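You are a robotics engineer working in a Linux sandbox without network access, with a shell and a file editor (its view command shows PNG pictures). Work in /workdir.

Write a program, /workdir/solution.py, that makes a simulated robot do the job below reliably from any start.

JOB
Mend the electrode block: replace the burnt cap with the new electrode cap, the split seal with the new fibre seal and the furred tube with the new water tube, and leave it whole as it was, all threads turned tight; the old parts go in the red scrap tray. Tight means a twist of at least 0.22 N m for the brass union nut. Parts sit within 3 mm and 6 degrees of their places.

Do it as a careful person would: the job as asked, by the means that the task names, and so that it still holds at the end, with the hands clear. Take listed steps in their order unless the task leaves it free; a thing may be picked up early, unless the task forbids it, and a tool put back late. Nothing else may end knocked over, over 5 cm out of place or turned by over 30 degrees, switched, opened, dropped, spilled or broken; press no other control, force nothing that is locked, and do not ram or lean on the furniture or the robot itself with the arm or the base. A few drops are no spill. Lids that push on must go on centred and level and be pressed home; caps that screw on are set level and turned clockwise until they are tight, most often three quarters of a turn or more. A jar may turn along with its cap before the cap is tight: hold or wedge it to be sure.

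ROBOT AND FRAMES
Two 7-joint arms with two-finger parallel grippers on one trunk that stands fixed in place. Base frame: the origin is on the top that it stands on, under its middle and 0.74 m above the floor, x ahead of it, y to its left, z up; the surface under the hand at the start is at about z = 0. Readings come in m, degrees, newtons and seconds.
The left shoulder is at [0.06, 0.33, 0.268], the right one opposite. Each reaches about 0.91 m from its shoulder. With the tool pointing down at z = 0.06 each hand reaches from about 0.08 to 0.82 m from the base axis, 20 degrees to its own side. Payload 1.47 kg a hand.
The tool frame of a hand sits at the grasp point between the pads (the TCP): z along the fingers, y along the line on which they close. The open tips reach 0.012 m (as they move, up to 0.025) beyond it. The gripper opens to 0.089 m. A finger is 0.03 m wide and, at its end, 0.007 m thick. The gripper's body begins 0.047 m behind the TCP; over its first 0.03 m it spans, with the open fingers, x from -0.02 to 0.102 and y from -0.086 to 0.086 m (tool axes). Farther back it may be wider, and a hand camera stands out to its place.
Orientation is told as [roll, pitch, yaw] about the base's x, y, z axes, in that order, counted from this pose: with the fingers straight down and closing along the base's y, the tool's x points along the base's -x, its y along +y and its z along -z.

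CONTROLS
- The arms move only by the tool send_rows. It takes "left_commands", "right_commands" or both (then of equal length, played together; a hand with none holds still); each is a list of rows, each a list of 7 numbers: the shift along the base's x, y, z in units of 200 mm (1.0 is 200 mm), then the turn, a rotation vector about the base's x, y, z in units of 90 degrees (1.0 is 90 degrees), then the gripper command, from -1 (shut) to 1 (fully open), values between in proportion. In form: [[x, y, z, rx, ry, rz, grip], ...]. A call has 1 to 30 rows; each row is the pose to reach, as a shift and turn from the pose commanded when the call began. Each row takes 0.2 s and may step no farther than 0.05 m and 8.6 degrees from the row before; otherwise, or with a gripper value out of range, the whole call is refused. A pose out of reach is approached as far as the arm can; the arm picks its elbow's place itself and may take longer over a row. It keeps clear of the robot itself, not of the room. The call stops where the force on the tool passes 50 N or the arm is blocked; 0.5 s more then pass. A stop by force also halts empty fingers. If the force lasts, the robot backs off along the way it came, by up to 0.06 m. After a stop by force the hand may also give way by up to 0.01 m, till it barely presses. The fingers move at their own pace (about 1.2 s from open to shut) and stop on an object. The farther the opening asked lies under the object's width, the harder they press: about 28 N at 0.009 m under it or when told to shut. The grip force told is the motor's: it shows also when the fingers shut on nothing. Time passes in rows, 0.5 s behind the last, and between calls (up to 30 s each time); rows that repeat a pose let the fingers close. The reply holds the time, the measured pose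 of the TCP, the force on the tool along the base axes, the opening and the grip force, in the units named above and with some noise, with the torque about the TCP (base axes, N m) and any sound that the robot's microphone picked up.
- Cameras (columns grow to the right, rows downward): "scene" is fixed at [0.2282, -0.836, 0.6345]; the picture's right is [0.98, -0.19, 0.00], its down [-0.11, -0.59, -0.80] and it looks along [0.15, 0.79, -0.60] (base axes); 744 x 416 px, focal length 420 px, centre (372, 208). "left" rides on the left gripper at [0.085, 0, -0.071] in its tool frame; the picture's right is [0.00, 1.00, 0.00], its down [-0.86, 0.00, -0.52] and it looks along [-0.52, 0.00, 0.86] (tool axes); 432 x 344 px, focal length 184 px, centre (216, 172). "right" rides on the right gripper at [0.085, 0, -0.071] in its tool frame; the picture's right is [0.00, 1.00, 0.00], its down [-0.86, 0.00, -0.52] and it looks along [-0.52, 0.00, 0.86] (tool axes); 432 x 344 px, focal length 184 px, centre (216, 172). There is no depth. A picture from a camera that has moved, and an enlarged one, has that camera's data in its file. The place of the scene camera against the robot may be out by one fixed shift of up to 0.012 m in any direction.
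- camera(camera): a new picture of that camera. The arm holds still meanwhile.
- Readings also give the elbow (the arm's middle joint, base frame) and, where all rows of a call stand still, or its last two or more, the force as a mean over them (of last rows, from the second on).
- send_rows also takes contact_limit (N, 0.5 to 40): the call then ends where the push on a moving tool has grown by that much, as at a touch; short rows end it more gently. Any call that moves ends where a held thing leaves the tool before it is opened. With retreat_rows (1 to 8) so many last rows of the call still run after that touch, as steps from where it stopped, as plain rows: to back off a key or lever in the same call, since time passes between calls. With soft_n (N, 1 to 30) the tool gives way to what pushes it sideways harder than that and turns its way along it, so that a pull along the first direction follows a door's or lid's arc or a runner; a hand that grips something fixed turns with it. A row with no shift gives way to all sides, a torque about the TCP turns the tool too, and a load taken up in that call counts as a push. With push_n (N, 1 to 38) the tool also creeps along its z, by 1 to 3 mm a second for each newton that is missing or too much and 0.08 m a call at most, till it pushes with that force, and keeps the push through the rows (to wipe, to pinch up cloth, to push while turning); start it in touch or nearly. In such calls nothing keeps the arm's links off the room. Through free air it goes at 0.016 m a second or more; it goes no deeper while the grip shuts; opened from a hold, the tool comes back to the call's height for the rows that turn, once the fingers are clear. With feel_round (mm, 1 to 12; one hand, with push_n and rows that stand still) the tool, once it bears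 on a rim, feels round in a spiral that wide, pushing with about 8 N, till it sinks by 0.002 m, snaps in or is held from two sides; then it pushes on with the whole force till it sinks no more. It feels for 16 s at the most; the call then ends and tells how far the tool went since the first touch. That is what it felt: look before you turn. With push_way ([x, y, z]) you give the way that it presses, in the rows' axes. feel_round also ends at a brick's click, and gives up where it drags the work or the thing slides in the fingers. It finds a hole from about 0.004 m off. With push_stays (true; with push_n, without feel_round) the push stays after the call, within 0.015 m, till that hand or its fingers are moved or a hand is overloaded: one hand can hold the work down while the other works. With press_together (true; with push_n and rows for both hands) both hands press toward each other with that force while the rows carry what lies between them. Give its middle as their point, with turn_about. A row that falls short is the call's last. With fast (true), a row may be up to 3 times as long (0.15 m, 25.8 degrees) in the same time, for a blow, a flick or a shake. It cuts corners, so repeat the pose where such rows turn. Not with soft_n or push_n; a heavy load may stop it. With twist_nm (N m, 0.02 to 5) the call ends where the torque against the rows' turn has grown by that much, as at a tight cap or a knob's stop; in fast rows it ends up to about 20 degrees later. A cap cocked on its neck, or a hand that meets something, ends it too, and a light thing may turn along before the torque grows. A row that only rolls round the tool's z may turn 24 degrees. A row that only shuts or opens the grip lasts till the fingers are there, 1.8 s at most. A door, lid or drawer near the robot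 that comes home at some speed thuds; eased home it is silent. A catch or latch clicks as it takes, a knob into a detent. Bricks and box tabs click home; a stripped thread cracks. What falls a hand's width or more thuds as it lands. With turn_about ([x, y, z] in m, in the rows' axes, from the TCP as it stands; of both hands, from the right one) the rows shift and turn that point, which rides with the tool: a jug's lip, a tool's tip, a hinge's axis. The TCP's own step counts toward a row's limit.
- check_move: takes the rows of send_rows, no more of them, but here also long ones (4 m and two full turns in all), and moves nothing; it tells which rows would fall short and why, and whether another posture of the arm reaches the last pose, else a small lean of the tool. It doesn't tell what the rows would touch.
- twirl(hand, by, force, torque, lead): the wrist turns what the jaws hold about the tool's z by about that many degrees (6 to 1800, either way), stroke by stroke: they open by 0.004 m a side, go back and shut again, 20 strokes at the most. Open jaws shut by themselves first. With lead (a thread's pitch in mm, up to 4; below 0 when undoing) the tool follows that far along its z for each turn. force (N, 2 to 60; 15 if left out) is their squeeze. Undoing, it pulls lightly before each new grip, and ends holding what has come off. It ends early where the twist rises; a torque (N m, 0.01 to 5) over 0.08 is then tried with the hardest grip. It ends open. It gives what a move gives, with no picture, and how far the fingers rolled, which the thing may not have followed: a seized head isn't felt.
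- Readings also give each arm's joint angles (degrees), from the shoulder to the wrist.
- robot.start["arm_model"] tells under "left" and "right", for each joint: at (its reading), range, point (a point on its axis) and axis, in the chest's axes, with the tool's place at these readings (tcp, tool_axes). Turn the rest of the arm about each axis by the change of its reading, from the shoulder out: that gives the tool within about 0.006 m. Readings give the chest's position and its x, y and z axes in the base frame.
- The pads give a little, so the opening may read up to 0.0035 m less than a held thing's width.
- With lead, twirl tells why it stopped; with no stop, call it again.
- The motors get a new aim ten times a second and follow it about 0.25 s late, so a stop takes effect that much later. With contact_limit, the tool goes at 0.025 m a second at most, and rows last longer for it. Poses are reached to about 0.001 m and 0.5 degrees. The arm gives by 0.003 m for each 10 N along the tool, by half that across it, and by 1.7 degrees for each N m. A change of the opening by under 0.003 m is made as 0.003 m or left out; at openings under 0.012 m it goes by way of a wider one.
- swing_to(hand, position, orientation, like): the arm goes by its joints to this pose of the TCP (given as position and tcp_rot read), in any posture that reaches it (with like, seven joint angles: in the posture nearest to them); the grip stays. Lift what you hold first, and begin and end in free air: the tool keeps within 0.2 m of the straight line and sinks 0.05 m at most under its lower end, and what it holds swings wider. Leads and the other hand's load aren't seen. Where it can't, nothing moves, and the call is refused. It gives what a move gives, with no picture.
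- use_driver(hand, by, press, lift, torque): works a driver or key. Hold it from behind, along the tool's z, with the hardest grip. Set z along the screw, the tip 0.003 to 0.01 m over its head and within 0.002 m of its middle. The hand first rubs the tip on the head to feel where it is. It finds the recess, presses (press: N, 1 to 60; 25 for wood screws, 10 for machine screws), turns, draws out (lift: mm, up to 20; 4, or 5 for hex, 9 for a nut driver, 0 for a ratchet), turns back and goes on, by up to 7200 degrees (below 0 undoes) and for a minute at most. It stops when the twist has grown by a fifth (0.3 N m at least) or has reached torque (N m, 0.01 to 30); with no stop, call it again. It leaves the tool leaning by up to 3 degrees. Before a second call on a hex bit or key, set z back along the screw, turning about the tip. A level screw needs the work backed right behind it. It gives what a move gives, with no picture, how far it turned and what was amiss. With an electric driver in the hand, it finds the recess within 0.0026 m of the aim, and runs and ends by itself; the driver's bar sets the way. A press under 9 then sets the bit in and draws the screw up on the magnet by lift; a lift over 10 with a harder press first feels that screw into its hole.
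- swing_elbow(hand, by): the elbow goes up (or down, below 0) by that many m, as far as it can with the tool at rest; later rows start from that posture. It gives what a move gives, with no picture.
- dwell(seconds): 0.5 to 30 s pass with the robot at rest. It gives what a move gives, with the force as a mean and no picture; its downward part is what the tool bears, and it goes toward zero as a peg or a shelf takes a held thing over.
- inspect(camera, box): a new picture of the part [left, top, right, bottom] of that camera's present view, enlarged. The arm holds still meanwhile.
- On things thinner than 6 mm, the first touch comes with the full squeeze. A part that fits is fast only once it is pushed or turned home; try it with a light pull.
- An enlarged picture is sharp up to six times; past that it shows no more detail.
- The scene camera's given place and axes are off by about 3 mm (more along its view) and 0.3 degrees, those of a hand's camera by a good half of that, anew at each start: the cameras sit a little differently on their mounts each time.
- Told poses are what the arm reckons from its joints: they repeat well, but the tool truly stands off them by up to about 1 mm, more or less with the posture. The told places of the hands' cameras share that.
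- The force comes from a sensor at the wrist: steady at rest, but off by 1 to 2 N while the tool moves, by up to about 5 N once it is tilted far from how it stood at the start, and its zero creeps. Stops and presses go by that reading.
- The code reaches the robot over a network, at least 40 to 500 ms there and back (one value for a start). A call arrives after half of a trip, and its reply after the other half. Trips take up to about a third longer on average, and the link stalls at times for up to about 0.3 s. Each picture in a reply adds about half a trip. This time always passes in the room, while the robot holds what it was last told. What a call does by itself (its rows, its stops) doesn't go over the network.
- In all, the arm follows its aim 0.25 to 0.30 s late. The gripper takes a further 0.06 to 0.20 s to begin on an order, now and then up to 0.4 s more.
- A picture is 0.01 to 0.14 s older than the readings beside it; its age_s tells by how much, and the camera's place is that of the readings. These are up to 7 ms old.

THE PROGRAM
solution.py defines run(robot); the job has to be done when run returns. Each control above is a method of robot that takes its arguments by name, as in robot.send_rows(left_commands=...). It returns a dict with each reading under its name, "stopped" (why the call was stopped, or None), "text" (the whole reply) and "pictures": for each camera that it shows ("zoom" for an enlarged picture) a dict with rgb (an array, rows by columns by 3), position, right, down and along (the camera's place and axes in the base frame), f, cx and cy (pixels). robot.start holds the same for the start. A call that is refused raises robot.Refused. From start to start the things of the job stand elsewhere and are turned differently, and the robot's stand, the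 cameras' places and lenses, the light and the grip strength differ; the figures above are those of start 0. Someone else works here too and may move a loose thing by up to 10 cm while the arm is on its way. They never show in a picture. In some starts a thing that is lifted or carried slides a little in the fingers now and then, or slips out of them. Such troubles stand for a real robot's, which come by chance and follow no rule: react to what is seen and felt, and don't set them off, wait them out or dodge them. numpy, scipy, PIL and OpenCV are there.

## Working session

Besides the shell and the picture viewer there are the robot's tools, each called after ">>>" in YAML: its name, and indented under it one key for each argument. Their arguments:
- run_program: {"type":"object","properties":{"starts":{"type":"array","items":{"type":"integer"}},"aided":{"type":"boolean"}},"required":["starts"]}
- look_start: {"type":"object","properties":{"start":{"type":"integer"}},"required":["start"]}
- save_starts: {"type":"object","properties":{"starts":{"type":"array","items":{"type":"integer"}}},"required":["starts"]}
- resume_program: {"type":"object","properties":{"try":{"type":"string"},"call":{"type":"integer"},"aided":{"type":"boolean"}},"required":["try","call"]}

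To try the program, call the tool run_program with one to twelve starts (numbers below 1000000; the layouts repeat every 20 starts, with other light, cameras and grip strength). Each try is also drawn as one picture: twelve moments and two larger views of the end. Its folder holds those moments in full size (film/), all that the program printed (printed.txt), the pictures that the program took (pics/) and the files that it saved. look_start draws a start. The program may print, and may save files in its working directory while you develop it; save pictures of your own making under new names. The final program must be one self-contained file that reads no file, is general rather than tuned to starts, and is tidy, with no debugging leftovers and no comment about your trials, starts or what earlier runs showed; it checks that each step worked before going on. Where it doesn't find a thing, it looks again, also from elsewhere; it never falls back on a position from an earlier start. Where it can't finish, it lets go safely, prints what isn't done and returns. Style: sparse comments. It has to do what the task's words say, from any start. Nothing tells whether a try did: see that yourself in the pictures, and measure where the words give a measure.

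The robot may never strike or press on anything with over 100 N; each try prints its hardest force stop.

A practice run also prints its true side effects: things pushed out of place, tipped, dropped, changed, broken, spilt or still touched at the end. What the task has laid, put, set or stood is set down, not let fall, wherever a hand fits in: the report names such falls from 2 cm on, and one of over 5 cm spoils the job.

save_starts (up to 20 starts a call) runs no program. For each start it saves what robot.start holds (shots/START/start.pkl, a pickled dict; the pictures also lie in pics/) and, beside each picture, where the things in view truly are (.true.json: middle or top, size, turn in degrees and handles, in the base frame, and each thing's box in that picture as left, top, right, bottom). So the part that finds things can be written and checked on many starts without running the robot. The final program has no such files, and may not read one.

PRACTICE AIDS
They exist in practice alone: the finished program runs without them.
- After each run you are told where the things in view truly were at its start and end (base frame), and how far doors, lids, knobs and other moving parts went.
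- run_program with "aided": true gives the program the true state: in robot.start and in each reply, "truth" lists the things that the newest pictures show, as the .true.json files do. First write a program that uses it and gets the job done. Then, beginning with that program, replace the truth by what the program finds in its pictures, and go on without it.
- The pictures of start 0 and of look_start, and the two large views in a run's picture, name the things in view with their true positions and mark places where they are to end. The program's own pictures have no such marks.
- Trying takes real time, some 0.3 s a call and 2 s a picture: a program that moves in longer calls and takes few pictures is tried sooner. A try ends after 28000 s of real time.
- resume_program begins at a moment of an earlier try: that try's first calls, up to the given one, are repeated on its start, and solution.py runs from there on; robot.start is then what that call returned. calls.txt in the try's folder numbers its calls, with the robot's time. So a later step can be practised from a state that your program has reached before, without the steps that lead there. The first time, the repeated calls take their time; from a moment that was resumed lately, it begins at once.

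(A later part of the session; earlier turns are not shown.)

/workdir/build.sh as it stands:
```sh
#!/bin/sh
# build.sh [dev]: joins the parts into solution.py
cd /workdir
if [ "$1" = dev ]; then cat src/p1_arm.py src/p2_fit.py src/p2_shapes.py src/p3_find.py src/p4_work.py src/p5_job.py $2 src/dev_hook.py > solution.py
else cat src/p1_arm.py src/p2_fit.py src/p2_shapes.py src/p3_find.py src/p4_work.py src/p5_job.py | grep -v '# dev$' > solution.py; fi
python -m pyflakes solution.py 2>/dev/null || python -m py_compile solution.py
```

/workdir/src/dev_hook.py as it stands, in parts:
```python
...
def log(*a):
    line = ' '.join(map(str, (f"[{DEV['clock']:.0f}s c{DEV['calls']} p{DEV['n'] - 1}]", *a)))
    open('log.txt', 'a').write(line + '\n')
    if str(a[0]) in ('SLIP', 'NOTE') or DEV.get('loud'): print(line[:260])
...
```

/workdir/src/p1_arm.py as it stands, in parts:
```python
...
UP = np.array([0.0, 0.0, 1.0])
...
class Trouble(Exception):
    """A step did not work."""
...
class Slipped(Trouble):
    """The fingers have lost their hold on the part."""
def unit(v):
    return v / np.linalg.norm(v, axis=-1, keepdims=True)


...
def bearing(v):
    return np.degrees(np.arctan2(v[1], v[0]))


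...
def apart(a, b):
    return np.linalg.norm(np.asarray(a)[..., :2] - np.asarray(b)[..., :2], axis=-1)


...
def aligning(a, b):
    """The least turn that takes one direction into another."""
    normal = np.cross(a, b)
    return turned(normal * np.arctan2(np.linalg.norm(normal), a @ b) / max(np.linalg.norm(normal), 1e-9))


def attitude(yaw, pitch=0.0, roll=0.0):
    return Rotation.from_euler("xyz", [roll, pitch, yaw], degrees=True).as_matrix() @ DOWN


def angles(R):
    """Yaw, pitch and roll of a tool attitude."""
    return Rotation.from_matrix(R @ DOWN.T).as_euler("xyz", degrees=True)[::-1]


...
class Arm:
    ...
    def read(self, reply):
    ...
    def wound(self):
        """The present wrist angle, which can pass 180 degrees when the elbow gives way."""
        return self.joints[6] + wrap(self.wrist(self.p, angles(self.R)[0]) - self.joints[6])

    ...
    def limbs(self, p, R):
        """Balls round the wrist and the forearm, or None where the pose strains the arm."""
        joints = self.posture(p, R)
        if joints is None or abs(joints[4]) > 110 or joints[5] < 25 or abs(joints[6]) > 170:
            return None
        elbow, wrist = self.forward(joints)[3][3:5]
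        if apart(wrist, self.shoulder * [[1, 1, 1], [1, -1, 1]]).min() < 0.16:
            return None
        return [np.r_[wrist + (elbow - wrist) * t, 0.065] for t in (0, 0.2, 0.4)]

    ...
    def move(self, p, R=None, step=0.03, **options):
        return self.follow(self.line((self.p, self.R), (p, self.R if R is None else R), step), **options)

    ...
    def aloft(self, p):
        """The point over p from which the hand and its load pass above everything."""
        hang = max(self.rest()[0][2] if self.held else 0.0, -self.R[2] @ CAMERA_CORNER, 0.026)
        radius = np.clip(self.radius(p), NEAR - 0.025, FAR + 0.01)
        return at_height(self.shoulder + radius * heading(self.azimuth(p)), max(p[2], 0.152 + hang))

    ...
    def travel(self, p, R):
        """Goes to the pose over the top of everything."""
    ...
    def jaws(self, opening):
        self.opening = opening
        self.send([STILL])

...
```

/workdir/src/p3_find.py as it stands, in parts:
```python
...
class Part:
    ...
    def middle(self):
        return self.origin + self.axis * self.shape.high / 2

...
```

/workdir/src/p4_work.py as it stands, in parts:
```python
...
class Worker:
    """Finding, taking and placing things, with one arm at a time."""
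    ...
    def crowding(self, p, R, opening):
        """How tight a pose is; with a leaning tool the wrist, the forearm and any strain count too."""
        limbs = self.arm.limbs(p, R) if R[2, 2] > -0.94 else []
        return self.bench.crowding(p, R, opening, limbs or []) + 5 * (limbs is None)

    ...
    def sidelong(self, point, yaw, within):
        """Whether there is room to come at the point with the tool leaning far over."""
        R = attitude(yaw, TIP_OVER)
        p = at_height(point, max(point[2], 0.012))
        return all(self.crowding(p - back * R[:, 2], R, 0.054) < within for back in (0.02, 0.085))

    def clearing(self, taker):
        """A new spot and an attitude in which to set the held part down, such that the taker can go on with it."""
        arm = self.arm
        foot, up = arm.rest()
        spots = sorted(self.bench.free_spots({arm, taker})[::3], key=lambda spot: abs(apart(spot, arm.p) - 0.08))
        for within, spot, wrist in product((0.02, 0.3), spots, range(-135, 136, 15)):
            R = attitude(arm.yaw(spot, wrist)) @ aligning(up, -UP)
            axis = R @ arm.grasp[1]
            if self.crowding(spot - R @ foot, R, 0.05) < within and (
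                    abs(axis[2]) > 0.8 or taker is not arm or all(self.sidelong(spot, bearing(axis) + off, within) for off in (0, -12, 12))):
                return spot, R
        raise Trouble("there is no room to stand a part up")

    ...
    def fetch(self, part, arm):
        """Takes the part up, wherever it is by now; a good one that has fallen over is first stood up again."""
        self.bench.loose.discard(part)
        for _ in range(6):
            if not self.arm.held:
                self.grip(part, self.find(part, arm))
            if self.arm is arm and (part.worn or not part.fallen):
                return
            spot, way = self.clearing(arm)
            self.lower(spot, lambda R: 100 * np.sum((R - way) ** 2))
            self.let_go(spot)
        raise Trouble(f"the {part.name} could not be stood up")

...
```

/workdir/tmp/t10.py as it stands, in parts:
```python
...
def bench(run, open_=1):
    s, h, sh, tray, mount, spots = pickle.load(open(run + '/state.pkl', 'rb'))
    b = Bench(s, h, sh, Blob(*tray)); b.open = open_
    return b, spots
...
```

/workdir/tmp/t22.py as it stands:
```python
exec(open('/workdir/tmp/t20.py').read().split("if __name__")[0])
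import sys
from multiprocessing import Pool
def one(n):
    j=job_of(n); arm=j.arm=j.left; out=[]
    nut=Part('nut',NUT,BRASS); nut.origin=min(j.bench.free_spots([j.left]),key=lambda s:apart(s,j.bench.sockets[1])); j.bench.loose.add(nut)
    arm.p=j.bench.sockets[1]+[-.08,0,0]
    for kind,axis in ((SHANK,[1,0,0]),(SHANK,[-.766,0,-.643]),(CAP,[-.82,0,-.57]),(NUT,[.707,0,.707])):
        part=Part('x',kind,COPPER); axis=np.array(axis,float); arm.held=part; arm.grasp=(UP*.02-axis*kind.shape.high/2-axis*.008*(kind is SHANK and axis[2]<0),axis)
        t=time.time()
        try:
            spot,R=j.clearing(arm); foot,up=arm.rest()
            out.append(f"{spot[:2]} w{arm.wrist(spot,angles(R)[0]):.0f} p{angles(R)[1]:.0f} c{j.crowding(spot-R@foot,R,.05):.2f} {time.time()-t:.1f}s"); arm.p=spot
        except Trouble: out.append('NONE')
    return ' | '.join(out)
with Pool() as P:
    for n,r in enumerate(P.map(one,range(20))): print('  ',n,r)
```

```bash
cd /workdir && sed -i 's/abs(joints\[4\]) > 110 or joints\[5\] < 25 or abs(joints\[6\]) > 170/abs(joints[4]) > 90 or joints[5] < 30 or abs(joints[6]) > 165/' src/p1_arm.py && sed -i 's/(NUT,\[.707,0,.707\])/(NUT,[-.707,0,.707])/' tmp/t22.py && python tmp/t22.py; cat tmp/e4.py; cat src/dev_resume.py; ls tmp/*.py
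```

```text
   0 [0.186 0.024] w105 p0 c0.00 0.4s | [0.234 0.084] w-135 p-50 c0.00 0.0s | [0.162 0.048] w-30 p-36 c0.00 0.0s | [0.258 0.468] w75 p-39 c0.00 1.4s
   1 [0.258 0.156] w105 p0 c0.00 0.1s | [0.198 0.108] w-45 p-50 c0.00 0.0s | [0.162 0.036] w-30 p-36 c0.00 0.0s | [0.21  0.132] w-75 p-39 c0.00 6.2s
   2 [ 0.258 -0.036] w-45 p0 c0.00 0.1s | [ 0.186 -0.072] w0 p-50 c0.00 0.1s | [ 0.258 -0.108] w-120 p-36 c0.00 0.0s | [0.222 0.108] w-75 p-39 c0.00 3.1s
   3 [ 0.27  -0.048] w-45 p0 c0.00 0.1s | [ 0.198 -0.084] w45 p-50 c0.00 0.1s | [ 0.162 -0.012] w-15 p-36 c0.00 0.0s | [0.234 0.108] w-75 p-39 c0.00 2.8s
   4 [0.21  0.096] w105 p0 c0.00 0.7s | [0.15  0.048] w-135 p-50 c0.00 0.0s | [0.222 0.084] w-75 p-36 c0.00 0.0s | [0.27  0.492] w75 p-39 c0.00 1.5s
   5 [ 0.258 -0.036] w-45 p0 c0.00 0.1s | [ 0.186 -0.072] w45 p-50 c0.00 0.1s | [ 0.258 -0.108] w-120 p-36 c0.00 0.0s | [0.222 0.108] w-75 p-39 c0.00 3.0s
   6 [ 0.15  -0.048] w60 p0 c0.00 1.8s | [0.186 0.024] w-30 p-50 c0.00 0.1s | [ 0.15  -0.048] w120 p-36 c0.00 0.0s | NONE
   7 [0.27  0.048] w-60 p0 c0.00 1.0s | [0.198 0.084] w-135 p-50 c0.00 0.0s | [0.27  0.048] w-120 p-36 c0.00 0.0s | [0.234 0.024] w-75 p-39 c0.00 1.5s
   8 [0.258 0.156] w105 p0 c0.00 0.1s | [0.198 0.108] w-45 p-50 c0.00 0.0s | [0.162 0.036] w30 p-36 c0.00 0.0s | [0.198 0.528] w75 p-39 c0.00 3.7s
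   9 [ 0.258 -0.036] w-45 p0 c0.00 0.1s | [ 0.222 -0.108] w-15 p-50 c0.00 0.0s | [ 0.15  -0.072] w-15 p-36 c0.00 0.0s | [0.222 0.108] w-75 p-39 c0.00 3.6s
   10 [0.246 0.156] w105 p0 c0.00 0.2s | [0.282 0.228] w-120 p-50 c0.00 0.0s | [0.246 0.156] w-120 p-36 c0.00 0.0s | [0.258 0.192] w-90 p-39 c0.00 0.9s
   11 [0.21  0.084] w105 p0 c0.00 0.3s | [0.162 0.036] w-15 p-50 c0.00 0.0s | [0.198 0.108] w-120 p-36 c0.00 0.0s | [0.258 0.468] w75 p-39 c0.00 1.3s
   12 [0.186 0.108] w105 p0 c0.00 0.2s | [0.15 0.06] w-135 p-50 c0.00 0.0s | [0.198 0.12 ] w-120 p-36 c0.00 0.0s | [0.222 0.516] w75 p-39 c0.00 1.6s
   13 [0.27  0.048] w-60 p0 c0.00 1.0s | [0.198 0.084] w-135 p-50 c0.00 0.0s | [0.27  0.048] w-120 p-36 c0.00 0.0s | [0.234 0.024] w-75 p-39 c0.00 1.7s
   14 [ 0.258 -0.024] w-45 p0 c0.00 0.6s | [ 0.186 -0.06 ] w60 p-50 c0.00 0.0s | [0.15  0.012] w-15 p-36 c0.00 0.0s | [0.21  0.528] w75 p-39 c0.00 3.9s
   15 [0.33 0.3 ] w75 p0 c0.00 0.5s | [0.306 0.372] w-45 p-50 c0.00 0.0s | [0.378 0.336] w-60 p-36 c0.00 0.0s | [0.306 0.372] w75 p-39 c0.00 0.1s
   16 [ 0.258 -0.06 ] w105 p0 c0.00 0.4s | [ 0.186 -0.024] w-30 p-50 c0.00 0.0s | [ 0.258 -0.06 ] w-120 p-36 c0.00 0.0s | [ 0.258 -0.048] w-75 p-39 c0.00 2.0s
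   17 [0.21  0.072] w105 p0 c0.00 0.6s | [0.258 0.012] w-15 p-50 c0.00 0.0s | [0.222 0.084] w-75 p-36 c0.00 0.0s | [ 0.366 -0.132] w75 p-39 c0.01 4.1s
   18 [0.246 0.084] w105 p0 c0.00 0.3s | [0.174 0.048] w-135 p-50 c0.00 0.0s | [0.246 0.084] w-120 p-36 c0.00 0.0s | [0.246 0.144] w-105 p-39 c0.00 0.5s
   19 [0.246 0.06 ] w105 p0 c0.00 0.3s | [0.174 0.024] w-30 p-50 c0.00 0.0s | [ 0.21  -0.048] w-45 p-36 c0.00 0.0s | [0.234 0.072] w-75 p-39 c0.00 2.4s

def run(robot):
    job = Job(robot)
    job.survey()
    b = job.bench
    arm = job.use(job.left)
    job.calibrate(2)
    rng = np.random.default_rng(int(abs(b.tray.middle[1]) * 1e6))
    s = b.sockets
    spots = {}
    def drop(part, goal):
        job.fetch(part, arm)
        a = part.origin
        t = rng.uniform(0.15, 0.85)
        d = unit((goal - a) * [1, 1, 0])
        p = arm.aloft(a + (goal - a) * t)
        arm.travel(p - d * 0.02, attitude(arm.yaw(p, -110)))
        part.follow(arm)
        arm.held, arm.opening = None, part.width + 0.012
        arm.move(p + d * 0.04, step=0.03)
        spots[part.name] = part.middle()
        job.overlook(at_height(p, 0))
        log('NOTE', 'dropped', part.name, p * 1000)
    parts = [(Part("new cap", CAP, COPPER), s[0]), (Part("burnt cap", CAP, BURNT, [s[0] + UP * CAP.seat]), b.tray.middle),
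             (Part("nut", NUT, BRASS, [s[1] + UP * NUT.seat]), s[1] - [0.13, 0, 0]),
             (Part("shank", SHANK, COPPER, [s[1] + UP * SHANK.seat]), b.holes[3]),
             (Part("split seal", SEAL, BROWN, [s[1] + UP * SEAL.seat]), b.tray.middle),
             (Part("seal", SEAL, BLUE), s[1]),
             (Part("tube", TUBE, STEEL, [at_height(h, HOLE_FLOOR) for h in b.small_holes]), s[2])]
    for part, goal in parts:
        if part.name == 'shank': b.open = 1
        try: drop(part, goal)
        except Trouble as t: log('NOTE', t); arm.held = None; arm.jaws(0.06)
    truth = {}
    for v in chain(job.look_round([arm], LOOKOUTS[:2] + LOOKOUTS[4:6]), job.look_round([job.right], LOOKOUTS[:2])):
        for t in DEV['truth']:
            if 'centre' in t: truth[t['name'], *np.round(t['centre'], 2)] = t
    job.use(arm)
    pickle.dump((b.sockets, b.holes, b.small_holes, tuple(b.tray), arm.mount, spots), open('state.pkl', 'wb'))
    log('NOTE', 'scene ready')
    kinds = {'electrode cap': CAP, 'burnt cap': CAP, 'brass union nut': NUT, 'electrode shank': SHANK, 'split seal': SEAL, 'fibre seal': SEAL, 'water tube': TUBE}
    cases = []
    for t in truth.values():
        c = np.array(t['centre'])
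        if t['name'] in kinds and min(apart(c, q) for q in s) > 0.01 and c[2] > -0.01 and 0.1 < arm.radius(c) < 0.76:
            if t['name'] == 'electrode cap' and any(u['name'] == 'electrode shank' and np.linalg.norm(c - u['centre']) < 0.04 for u in truth.values()): continue
            spot = c + np.r_[rng.uniform(-0.015, 0.015, 2), 0]
            arm.opening = 0.06
            try: job.both_sides(arm.aloft(spot), spot, 0.045 + kinds[t['name']].shape.high / 2)
            except Trouble as e: log('NOTE', e); continue
            cases.append((DEV['n'] - 2, spot, t))
    for spot in (s[1] + UP * 0.05, b.small_holes[1] + b.inward * 0.05):
        job.both_sides(arm.aloft(spot), spot, 0.07)
        cases.append((DEV['n'] - 2, spot, None))
    pickle.dump((cases, list(truth.values())), open('cases.pkl', 'wb'))

import pickle
def resumed(robot):
    robot.start['arm_model'] = pickle.load(open('/workdir/shots/0/start.pkl', 'rb'))['arm_model']
    arms = Arm(robot, 'left'), Arm(robot, 'right')
    for A in arms: A.opening = 0 if robot.start[A.side + '_grip_force'] > 15 else A.width
    return arms
def st(A, tag=''):
    print(tag, A.p, angles(A.R).round(1), 'F', A.force, 'T', A.torque, 'w', A.width, [l[:90] for l in A.text.split('\n') if not l.startswith(('left_', 'right_', 'chest', 'clock', 'left j', 'right j'))])
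tmp/base0.py
tmp/cat.py
tmp/dv.py
tmp/e1.py
tmp/e2.py
tmp/e3.py
tmp/e4.py
tmp/e5.py
tmp/exp.py
tmp/h.py
tmp/ik1.py
tmp/jh.py
tmp/mont.py
tmp/p4_old.py
tmp/p4_v2.py
tmp/rect.py
tmp/show.py
tmp/t1.py
tmp/t10.py
tmp/t11.py
tmp/t12.py
tmp/t13.py
tmp/t14.py
tmp/t15.py
tmp/t2.py
tmp/t20.py
tmp/t21.py
tmp/t22.py
tmp/t3.py
tmp/t4.py
tmp/t5.py
tmp/t6.py
tmp/t7.py
tmp/t8.py
tmp/t9.py
```

```bash
cd /workdir && python - <<'E'
def between(f,a,b,new):
    s=open(f).read(); i=s.index(a); k=s.index(b,i); open(f,'w').write(s[:i]+new+s[k:])
W='src/p4_work.py'
between(W,"        for within, spot, wrist in product(","        raise Trouble(\"there is no room",'''        for (now, later), spot, wrist in product([(0.02, 0.02), (0.3, 0.3), (0.3, np.inf)], spots, range(-135, 136, 15)):
            R = attitude(arm.yaw(spot, wrist)) @ aligning(up, -UP)
            axis = R @ arm.grasp[1]
            yaw = bearing(axis) if axis[2] > -0.8 else arm.yaw(spot, wrist)
            if self.crowding(spot - R @ foot, R, 0.05) < now and (
                    axis[2] > 0.8 or taker is not arm or all(self.sidelong(spot, yaw + off, later) for off in (0, -12, 12))):
                return spot, R
''')
s=open(W).read().replace('''        for _ in range(6):
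            if not self.arm.held:''','''        for _ in range(8):
            if not self.arm.held:'''); open(W,'w').write(s)
E
cat > tmp/e6.py <<'E'

# own drops: opens the fingers half way through chosen carries
_carry = Worker.carry
DROPS = dict(done=set(), rng=None)
def carry(self, point, height, wish=lambda R: 0.0):
    arm = self.arm; part = arm.held
    if DROPS['rng'] is None: DROPS['rng'] = np.random.default_rng(int(abs(self.bench.tray.middle[1]) * 1e7))
    rng = DROPS['rng']
    if part.name in WANTED and part.name not in DROPS['done'] and apart(point, arm.p) > 0.05:
        DROPS['done'].add(part.name)
        d = unit((point - arm.p) * [1, 1, 0])
        p = arm.aloft(arm.p + (point - arm.p) * rng.uniform(0.15, 0.85))
        arm.travel(p - d * 0.01, attitude(arm.yaw(p, np.clip(arm.wound(), -130, 130))))
        arm.held, arm.opening = None, part.width + 0.012
        arm.move(p + d * 0.02, step=0.03)
        arm.jaws(0)
        raise Slipped(f"own drop of the {part.name}")
    return _carry(self, point, height, wish)
Worker.carry = carry
_grip = Worker.grip
def grip(self, part, R):
    if part.axis[2] < 0.8: log('NOTE', 'take', part.name, part.middle() * 1000, part.axis, angles(R), round(self.arm.wound()), self.arm.joints.round())
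    _grip(self, part, R)
Worker.grip = grip
WANTED = {'new cap', 'nut', 'shank', 'tube'}
E
./build.sh dev tmp/e6.py
```

```text
(no output)
```

>>> run_program:
  starts: [0,1,15]
  aided: true

```text
start 0: the program ran to its end; ended at 894 s after 498 calls; force stops 0; side effects: none; picture: runs/034_start0/film.png
truly, at the start (base frame, m): electrode shank middle [0.35, 0.005, 0.081], turned -90.0 degrees; fibre seal middle [0.266, 0.318, 0.028], turned -116.0 degrees; electrode shank middle [0.35, -0.065, 0.081], turned -90.0 degrees; water tube middle [0.35, 0.211, 0.032], turned -116.0 degrees; electrode shank middle [0.35, -0.135, 0.081], turned -90.0 degrees; electrode shank middle [0.35, -0.205, 0.081], turned -90.0 degrees; brass union nut middle [0.35, 0.005, 0.065], turned -90.0 degrees; electrode cap middle [0.211, 0.051, 0.011], turned -7.0 degrees; brass union nut middle [0.35, -0.065, 0.065], turned -90.0 degrees; electrode cap middle [0.35, -0.065, 0.117], turned -90.0 degrees; brass union nut middle [0.35, -0.135, 0.065], turned -90.0 degrees; electrode cap middle [0.35, -0.135, 0.117], turned -90.0 degrees; brass union nut middle [0.35, -0.205, 0.065], turned -90.0 degrees; electrode cap middle [0.35, -0.205, 0.117], turned -90.0 degrees; burnt cap middle [0.35, 0.005, 0.117], turned -90.0 degrees; scrap tray top [0.257, -0.368, 0.004], turned -117.0 degrees
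truly, at the end (base frame, m): electrode shank middle [0.35, 0.005, 0.081], turned -90.0 degrees; electrode shank middle [0.35, -0.065, 0.081], turned -29.0 degrees; water tube middle [0.35, -0.135, 0.056], turned -174.0 degrees; fibre seal middle [0.35, -0.135, 0.064], turned -90.0 degrees; electrode shank middle [0.35, -0.135, 0.081], turned -91.0 degrees; electrode shank middle [0.35, -0.205, 0.081], turned -90.0 degrees; brass union nut middle [0.35, 0.005, 0.065], turned -90.0 degrees; electrode cap middle [0.35, 0.005, 0.117], turned 1.0 degrees; brass union nut middle [0.35, -0.065, 0.065], turned -3.0 degrees; electrode cap middle [0.35, -0.065, 0.117], turned -29.0 degrees; electrode cap middle [0.35, -0.135, 0.117], turned -91.0 degrees; brass union nut middle [0.35, -0.205, 0.065], turned -90.0 degrees; electrode cap middle [0.35, -0.205, 0.117], turned -90.0 degrees
[110s c65 p21] SLIP new cap [319.01  16.08 151.91] 0.0 23.3
Trying again: own drop of the new cap.
[138s c81 p28] NOTE take new cap [231.28 -20.69   9.44] [ 0.44  0.88 -0.2 ] [61.04  0.    0.  ] -56 [ 65.  -2.  -1. 144.   0.  38. -56.]
[166s c95 p31] NOTE take new cap [209.24  49.83   9.25] [ 0.72  0.67 -0.2 ] [43.23 45.    0.  ] -86 [  95.    7.  -69.  150.   55.   64. -153.]
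[273s c151 p39] SLIP nut [239.81 -60.13 152.5 ] 0.0 21.5
Trying again: own drop of the nut.
[330s c189 p47] SLIP shank [363.61  29.93 152.11] 0.0 21.1
Trying again: own drop of the shank.
[360s c204 p54] NOTE take shank [259.4   98.5   11.07] [ 0.07  0.99 -0.1 ] [85.76  0.    0.  ] -46 [ 60. -19. -11. 160.  -6.  39. -41.]
[392s c219 p57] NOTE take shank [185.92  60.78  11.46] [ 0.9   0.42 -0.1 ] [24.77 45.   -0.  ] -101 [  81.   11.  -52.  143.   45.   71. -158.]
[457s c255 p62] NOTE lowered split seal True [-0.21  0.31  2.6 ]
[731s c406 p84] SLIP tube [351.36  68.53 152.2 ] 0.0 23.0
Trying again: own drop of the tube.
The block is mended.

start 1: the program ran to its end; ended at 1189 s after 667 calls; force stops 0; side effects: none; picture: runs/034_start1/film.png
truly, at the start (base frame, m): electrode shank middle [0.4, 0.155, 0.081], turned -90.0 degrees; fibre seal middle [0.225, 0.451, 0.028], turned -104.0 degrees; electrode shank middle [0.4, 0.085, 0.081], turned -90.0 degrees; water tube middle [0.328, 0.362, 0.032], turned -104.0 degrees; electrode shank middle [0.4, 0.015, 0.081], turned -90.0 degrees; electrode shank middle [0.4, -0.055, 0.081], turned -90.0 degrees; brass union nut middle [0.4, 0.155, 0.065], turned -90.0 degrees; electrode cap middle [0.508, -0.042, 0.011], turned 115.0 degrees; brass union nut middle [0.4, 0.085, 0.065], turned -90.0 degrees; electrode cap middle [0.4, 0.085, 0.117], turned -90.0 degrees; brass union nut middle [0.4, 0.015, 0.065], turned -90.0 degrees; electrode cap middle [0.4, 0.015, 0.117], turned -90.0 degrees; brass union nut middle [0.4, -0.055, 0.065], turned -90.0 degrees; electrode cap middle [0.4, -0.055, 0.117], turned -90.0 degrees; burnt cap middle [0.4, 0.155, 0.117], turned -90.0 degrees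; scrap tray top [0.367, -0.247, 0.004], turned -109.0 degrees
truly, at the end (base frame, m): electrode shank middle [0.4, 0.155, 0.081], turned -90.0 degrees; electrode shank middle [0.4, 0.085, 0.081], turned -114.0 degrees; water tube middle [0.4, 0.015, 0.056], turned -99.0 degrees; fibre seal middle [0.4, 0.015, 0.064], turned -90.0 degrees; electrode shank middle [0.4, 0.014, 0.081], turned -97.0 degrees; electrode shank middle [0.4, -0.055, 0.081], turned -90.0 degrees; brass union nut middle [0.4, 0.155, 0.065], turned -90.0 degrees; electrode cap middle [0.4, 0.155, 0.117], turned 110.0 degrees; brass union nut middle [0.4, 0.085, 0.065], turned -75.0 degrees; electrode cap middle [0.4, 0.085, 0.117], turned -114.0 degrees; brass union nut middle [0.4, 0.015, 0.065], turned 146.0 degrees; electrode cap middle [0.4, 0.014, 0.117], turned -97.0 degrees; brass union nut middle [0.4, -0.055, 0.065], turned -90.0 degrees; electrode cap middle [0.4, -0.055, 0.117], turned -90.0 degrees; burnt cap middle [0.393, -0.22, 0.015], turned -146.0 degrees; furred tube middle [0.358, -0.197, 0.03], turned -104.0 degrees
[116s c70 p21] SLIP new cap [481.23   6.32 152.32] 0.0 23.1
Trying again: own drop of the new cap.
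[212s c119 p31] SLIP nut [317.11  84.42 151.5 ] 0.0 20.5
Trying again: own drop of the nut.
[230s c128 p35] NOTE take nut [300.17  93.34  10.27] [ 0.  0. -1.] [-135.   45.    0.] 100 [ 31.  17.  46. 136. -50.  74. 158.]
[268s c147 p38] NOTE take nut [217.08 132.52  18.  ] [0.58 0.81 0.  ] [54.27 45.   -0.  ] -88 [  61.  -16.  -57.  162.   31.   55. -142.]
[296s c161 p39] SLIP nut [162.97  95.58  19.12] 0.0 23.1
Trying again: the nut slipped.
Trying again: the nut was not found.
[450s c250 p67] SLIP shank [379.74 226.56 152.16] 0.0 21.1
Trying again: own drop of the shank.
[484s c267 p74] NOTE take shank [293.9  233.37  11.69] [-0.53  0.84 -0.08] [122.47   0.     0.  ] -35 [ 43. -35. -25. 169. -20.  45. -21.]
[518s c282 p77] NOTE take shank [279.4  157.25  11.91] [-0.38 -0.92 -0.1 ] [-112.39   45.      0.  ] 117 [ 19.  18.  52. 136. -41.  79. 167.]
[800s c437 p97] SLIP nut [329.66   8.83 151.8 ] 0.0 20.3
Trying again: the nut slipped.
[830s c452 p104] NOTE take nut [318.38 251.83  18.13] [-0.94  0.34 -0.  ] [158.16   0.     0.  ] -5 [ 24. -29.  -8. 166.  -6.  43.  -1.]
[858s c467 p107] NOTE take nut [256.62 190.56  17.9 ] [-0.56 -0.83 -0.  ] [-124.17   45.      0.  ] 105 [  0.  -5.  76. 152. -31.  65. 154.]
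[968s c533 p115] SLIP tube [353.3  237.04 152.36] 0.0 22.6
Trying again: own drop of the tube.
[986s c543 p119] NOTE take tube [313.26 246.05   3.4 ] [-1.   -0.07 -0.  ] [6.65 0.   0.  ] -155 [  44.  -30.  -30.  167.  -22.   42. -139.]
[1020s c562 p122] NOTE take tube [173.89 107.82   3.07] [0.98 0.22 0.01] [12.49 45.    0.  ] -117 [  80.   14.  -52.  142.   38.   75. -167.]
The block is mended.

start 15: the program ran to its end; ended at 1232 s after 564 calls; force stops 0; side effects: none; picture: runs/034_start15/film.png
truly, at the start (base frame, m): electrode shank middle [0.4, -0.095, 0.081], turned -90.0 degrees; fibre seal middle [0.179, 0.122, 0.028], turned -79.0 degrees; electrode shank middle [0.4, -0.165, 0.081], turned -90.0 degrees; water tube middle [0.311, 0.087, 0.032], turned -79.0 degrees; electrode shank middle [0.4, -0.235, 0.081], turned -90.0 degrees; electrode shank middle [0.4, -0.305, 0.081], turned -90.0 degrees; brass union nut middle [0.4, -0.095, 0.065], turned -90.0 degrees; electrode cap middle [0.229, -0.222, 0.011], turned -137.0 degrees; brass union nut middle [0.4, -0.165, 0.065], turned -90.0 degrees; electrode cap middle [0.4, -0.165, 0.117], turned -90.0 degrees; brass union nut middle [0.4, -0.235, 0.065], turned -90.0 degrees; electrode cap middle [0.4, -0.235, 0.117], turned -90.0 degrees; brass union nut middle [0.4, -0.305, 0.065], turned -90.0 degrees; electrode cap middle [0.4, -0.305, 0.117], turned -90.0 degrees; burnt cap middle [0.4, -0.095, 0.117], turned -90.0 degrees; scrap tray top [0.36, -0.539, 0.004], turned -113.0 degrees
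truly, at the end (base frame, m): electrode shank middle [0.4, -0.095, 0.081], turned -90.0 degrees; electrode shank middle [0.4, -0.165, 0.081], turned -99.0 degrees; water tube middle [0.4, -0.235, 0.056], turned -35.0 degrees; fibre seal middle [0.4, -0.235, 0.064], turned -92.0 degrees; electrode shank middle [0.4, -0.235, 0.081], turned -94.0 degrees; electrode shank middle [0.4, -0.305, 0.081], turned -90.0 degrees; brass union nut middle [0.4, -0.095, 0.065], turned -90.0 degrees; electrode cap middle [0.4, -0.095, 0.117], turned -96.0 degrees; brass union nut middle [0.4, -0.165, 0.065], turned -123.0 degrees; electrode cap middle [0.4, -0.165, 0.117], turned -99.0 degrees; brass union nut middle [0.4, -0.235, 0.065], turned 152.0 degrees; electrode cap middle [0.4, -0.235, 0.117], turned -94.0 degrees; brass union nut middle [0.4, -0.305, 0.065], turned -90.0 degrees; burnt cap middle [0.358, -0.578, 0.015], turned 140.0 degrees; split seal middle [0.379, -0.527, 0.006], turned 143.0 degrees; furred tube middle [0.33, -0.544, 0.03], turned -149.0 degrees
[151s c73 p21] SLIP new cap [ 260.   -137.64  152.41] 0.0 22.5
Trying again: own drop of the new cap.
[198s c93 p28] NOTE take new cap [274.44 -54.5    9.91] [ 0.94  0.29 -0.17] [19.1  0.   0. ] -100 [  64.    6.   -2.  134.    0.   40. -100.]
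[236s c108 p31] NOTE take new cap [306.58 313.37   9.51] [ 0.32  0.93 -0.16] [70.87 45.    0.  ] -117 [  14.   10.  -44.  142.   35.   74. -165.]
[357s c157 p38] SLIP nut [ 319.16 -166.82  151.7 ] 0.0 15.3
Trying again: own drop of the nut.
[376s c166 p42] NOTE take nut [ 314.96 -156.62   17.7 ] [-1.    0.02  0.  ] [178.61  45.     0.  ] 67 [101.  24. -20. 121. -58.  45. 127.]
[439s c195 p44] SLIP shank [382.24  25.14 152.22] 0.0 21.5
Trying again: own drop of the shank.
[464s c206 p49] NOTE take shank [430.81  -2.25  12.24] [ 1.    0.04 -0.09] [3.17 0.   0.  ] -135 [  60.   16.  -19.  121.    8.   44. -141.]
[504s c222 p52] NOTE take shank [353.76 312.1   12.56] [ 0.32  0.94 -0.08] [71.03 45.   -0.  ] -116 [ 145.  -12. -172.  135.   30.   70. -156.]
[928s c419 p79] SLIP tube [349.95 -55.83 152.14] 0.0 22.8
Trying again: own drop of the tube.
[945s c427 p83] NOTE take tube [373.35 -16.78  10.36] [ 0.37  0.89 -0.25] [66.98  0.    0.  ] -65 [ 48.  11.  -0. 128.  -0.  42. -65.]
[984s c443 p86] NOTE take tube [378.69 312.6    4.47] [0.29 0.96 0.01] [73.27 45.    0.  ] -114 [  26.   28.  -55.  129.   49.   84. -169.]
[1205s c549 p98] NOTE short [ 392.3 -298.6  193.8] [ 395.79 -304.74  192.84] [  63.    67.1    1.4   18.6   -4.3   92.3 -118.9]
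Trying again: the left arm did not get to [ 0.4  -0.3   0.19].
[1211s c553 p98] NOTE short [ 392.5 -296.6  192.5] [ 395.79 -304.74  192.84] [  63.3   65.4   -1.1   21.7   -2.1   91.2 -119.2]
Trying again: the left arm did not get to [ 0.4  -0.3   0.19].
[1218s c557 p98] NOTE short [ 392.2 -297.4  191.6] [ 395.79 -304.74  192.84] [  63.6   66.8   -2.7   19.4   -0.6   92.1 -119.5]
Stopped: the left arm did not get to [ 0.4  -0.3   0.19].
```

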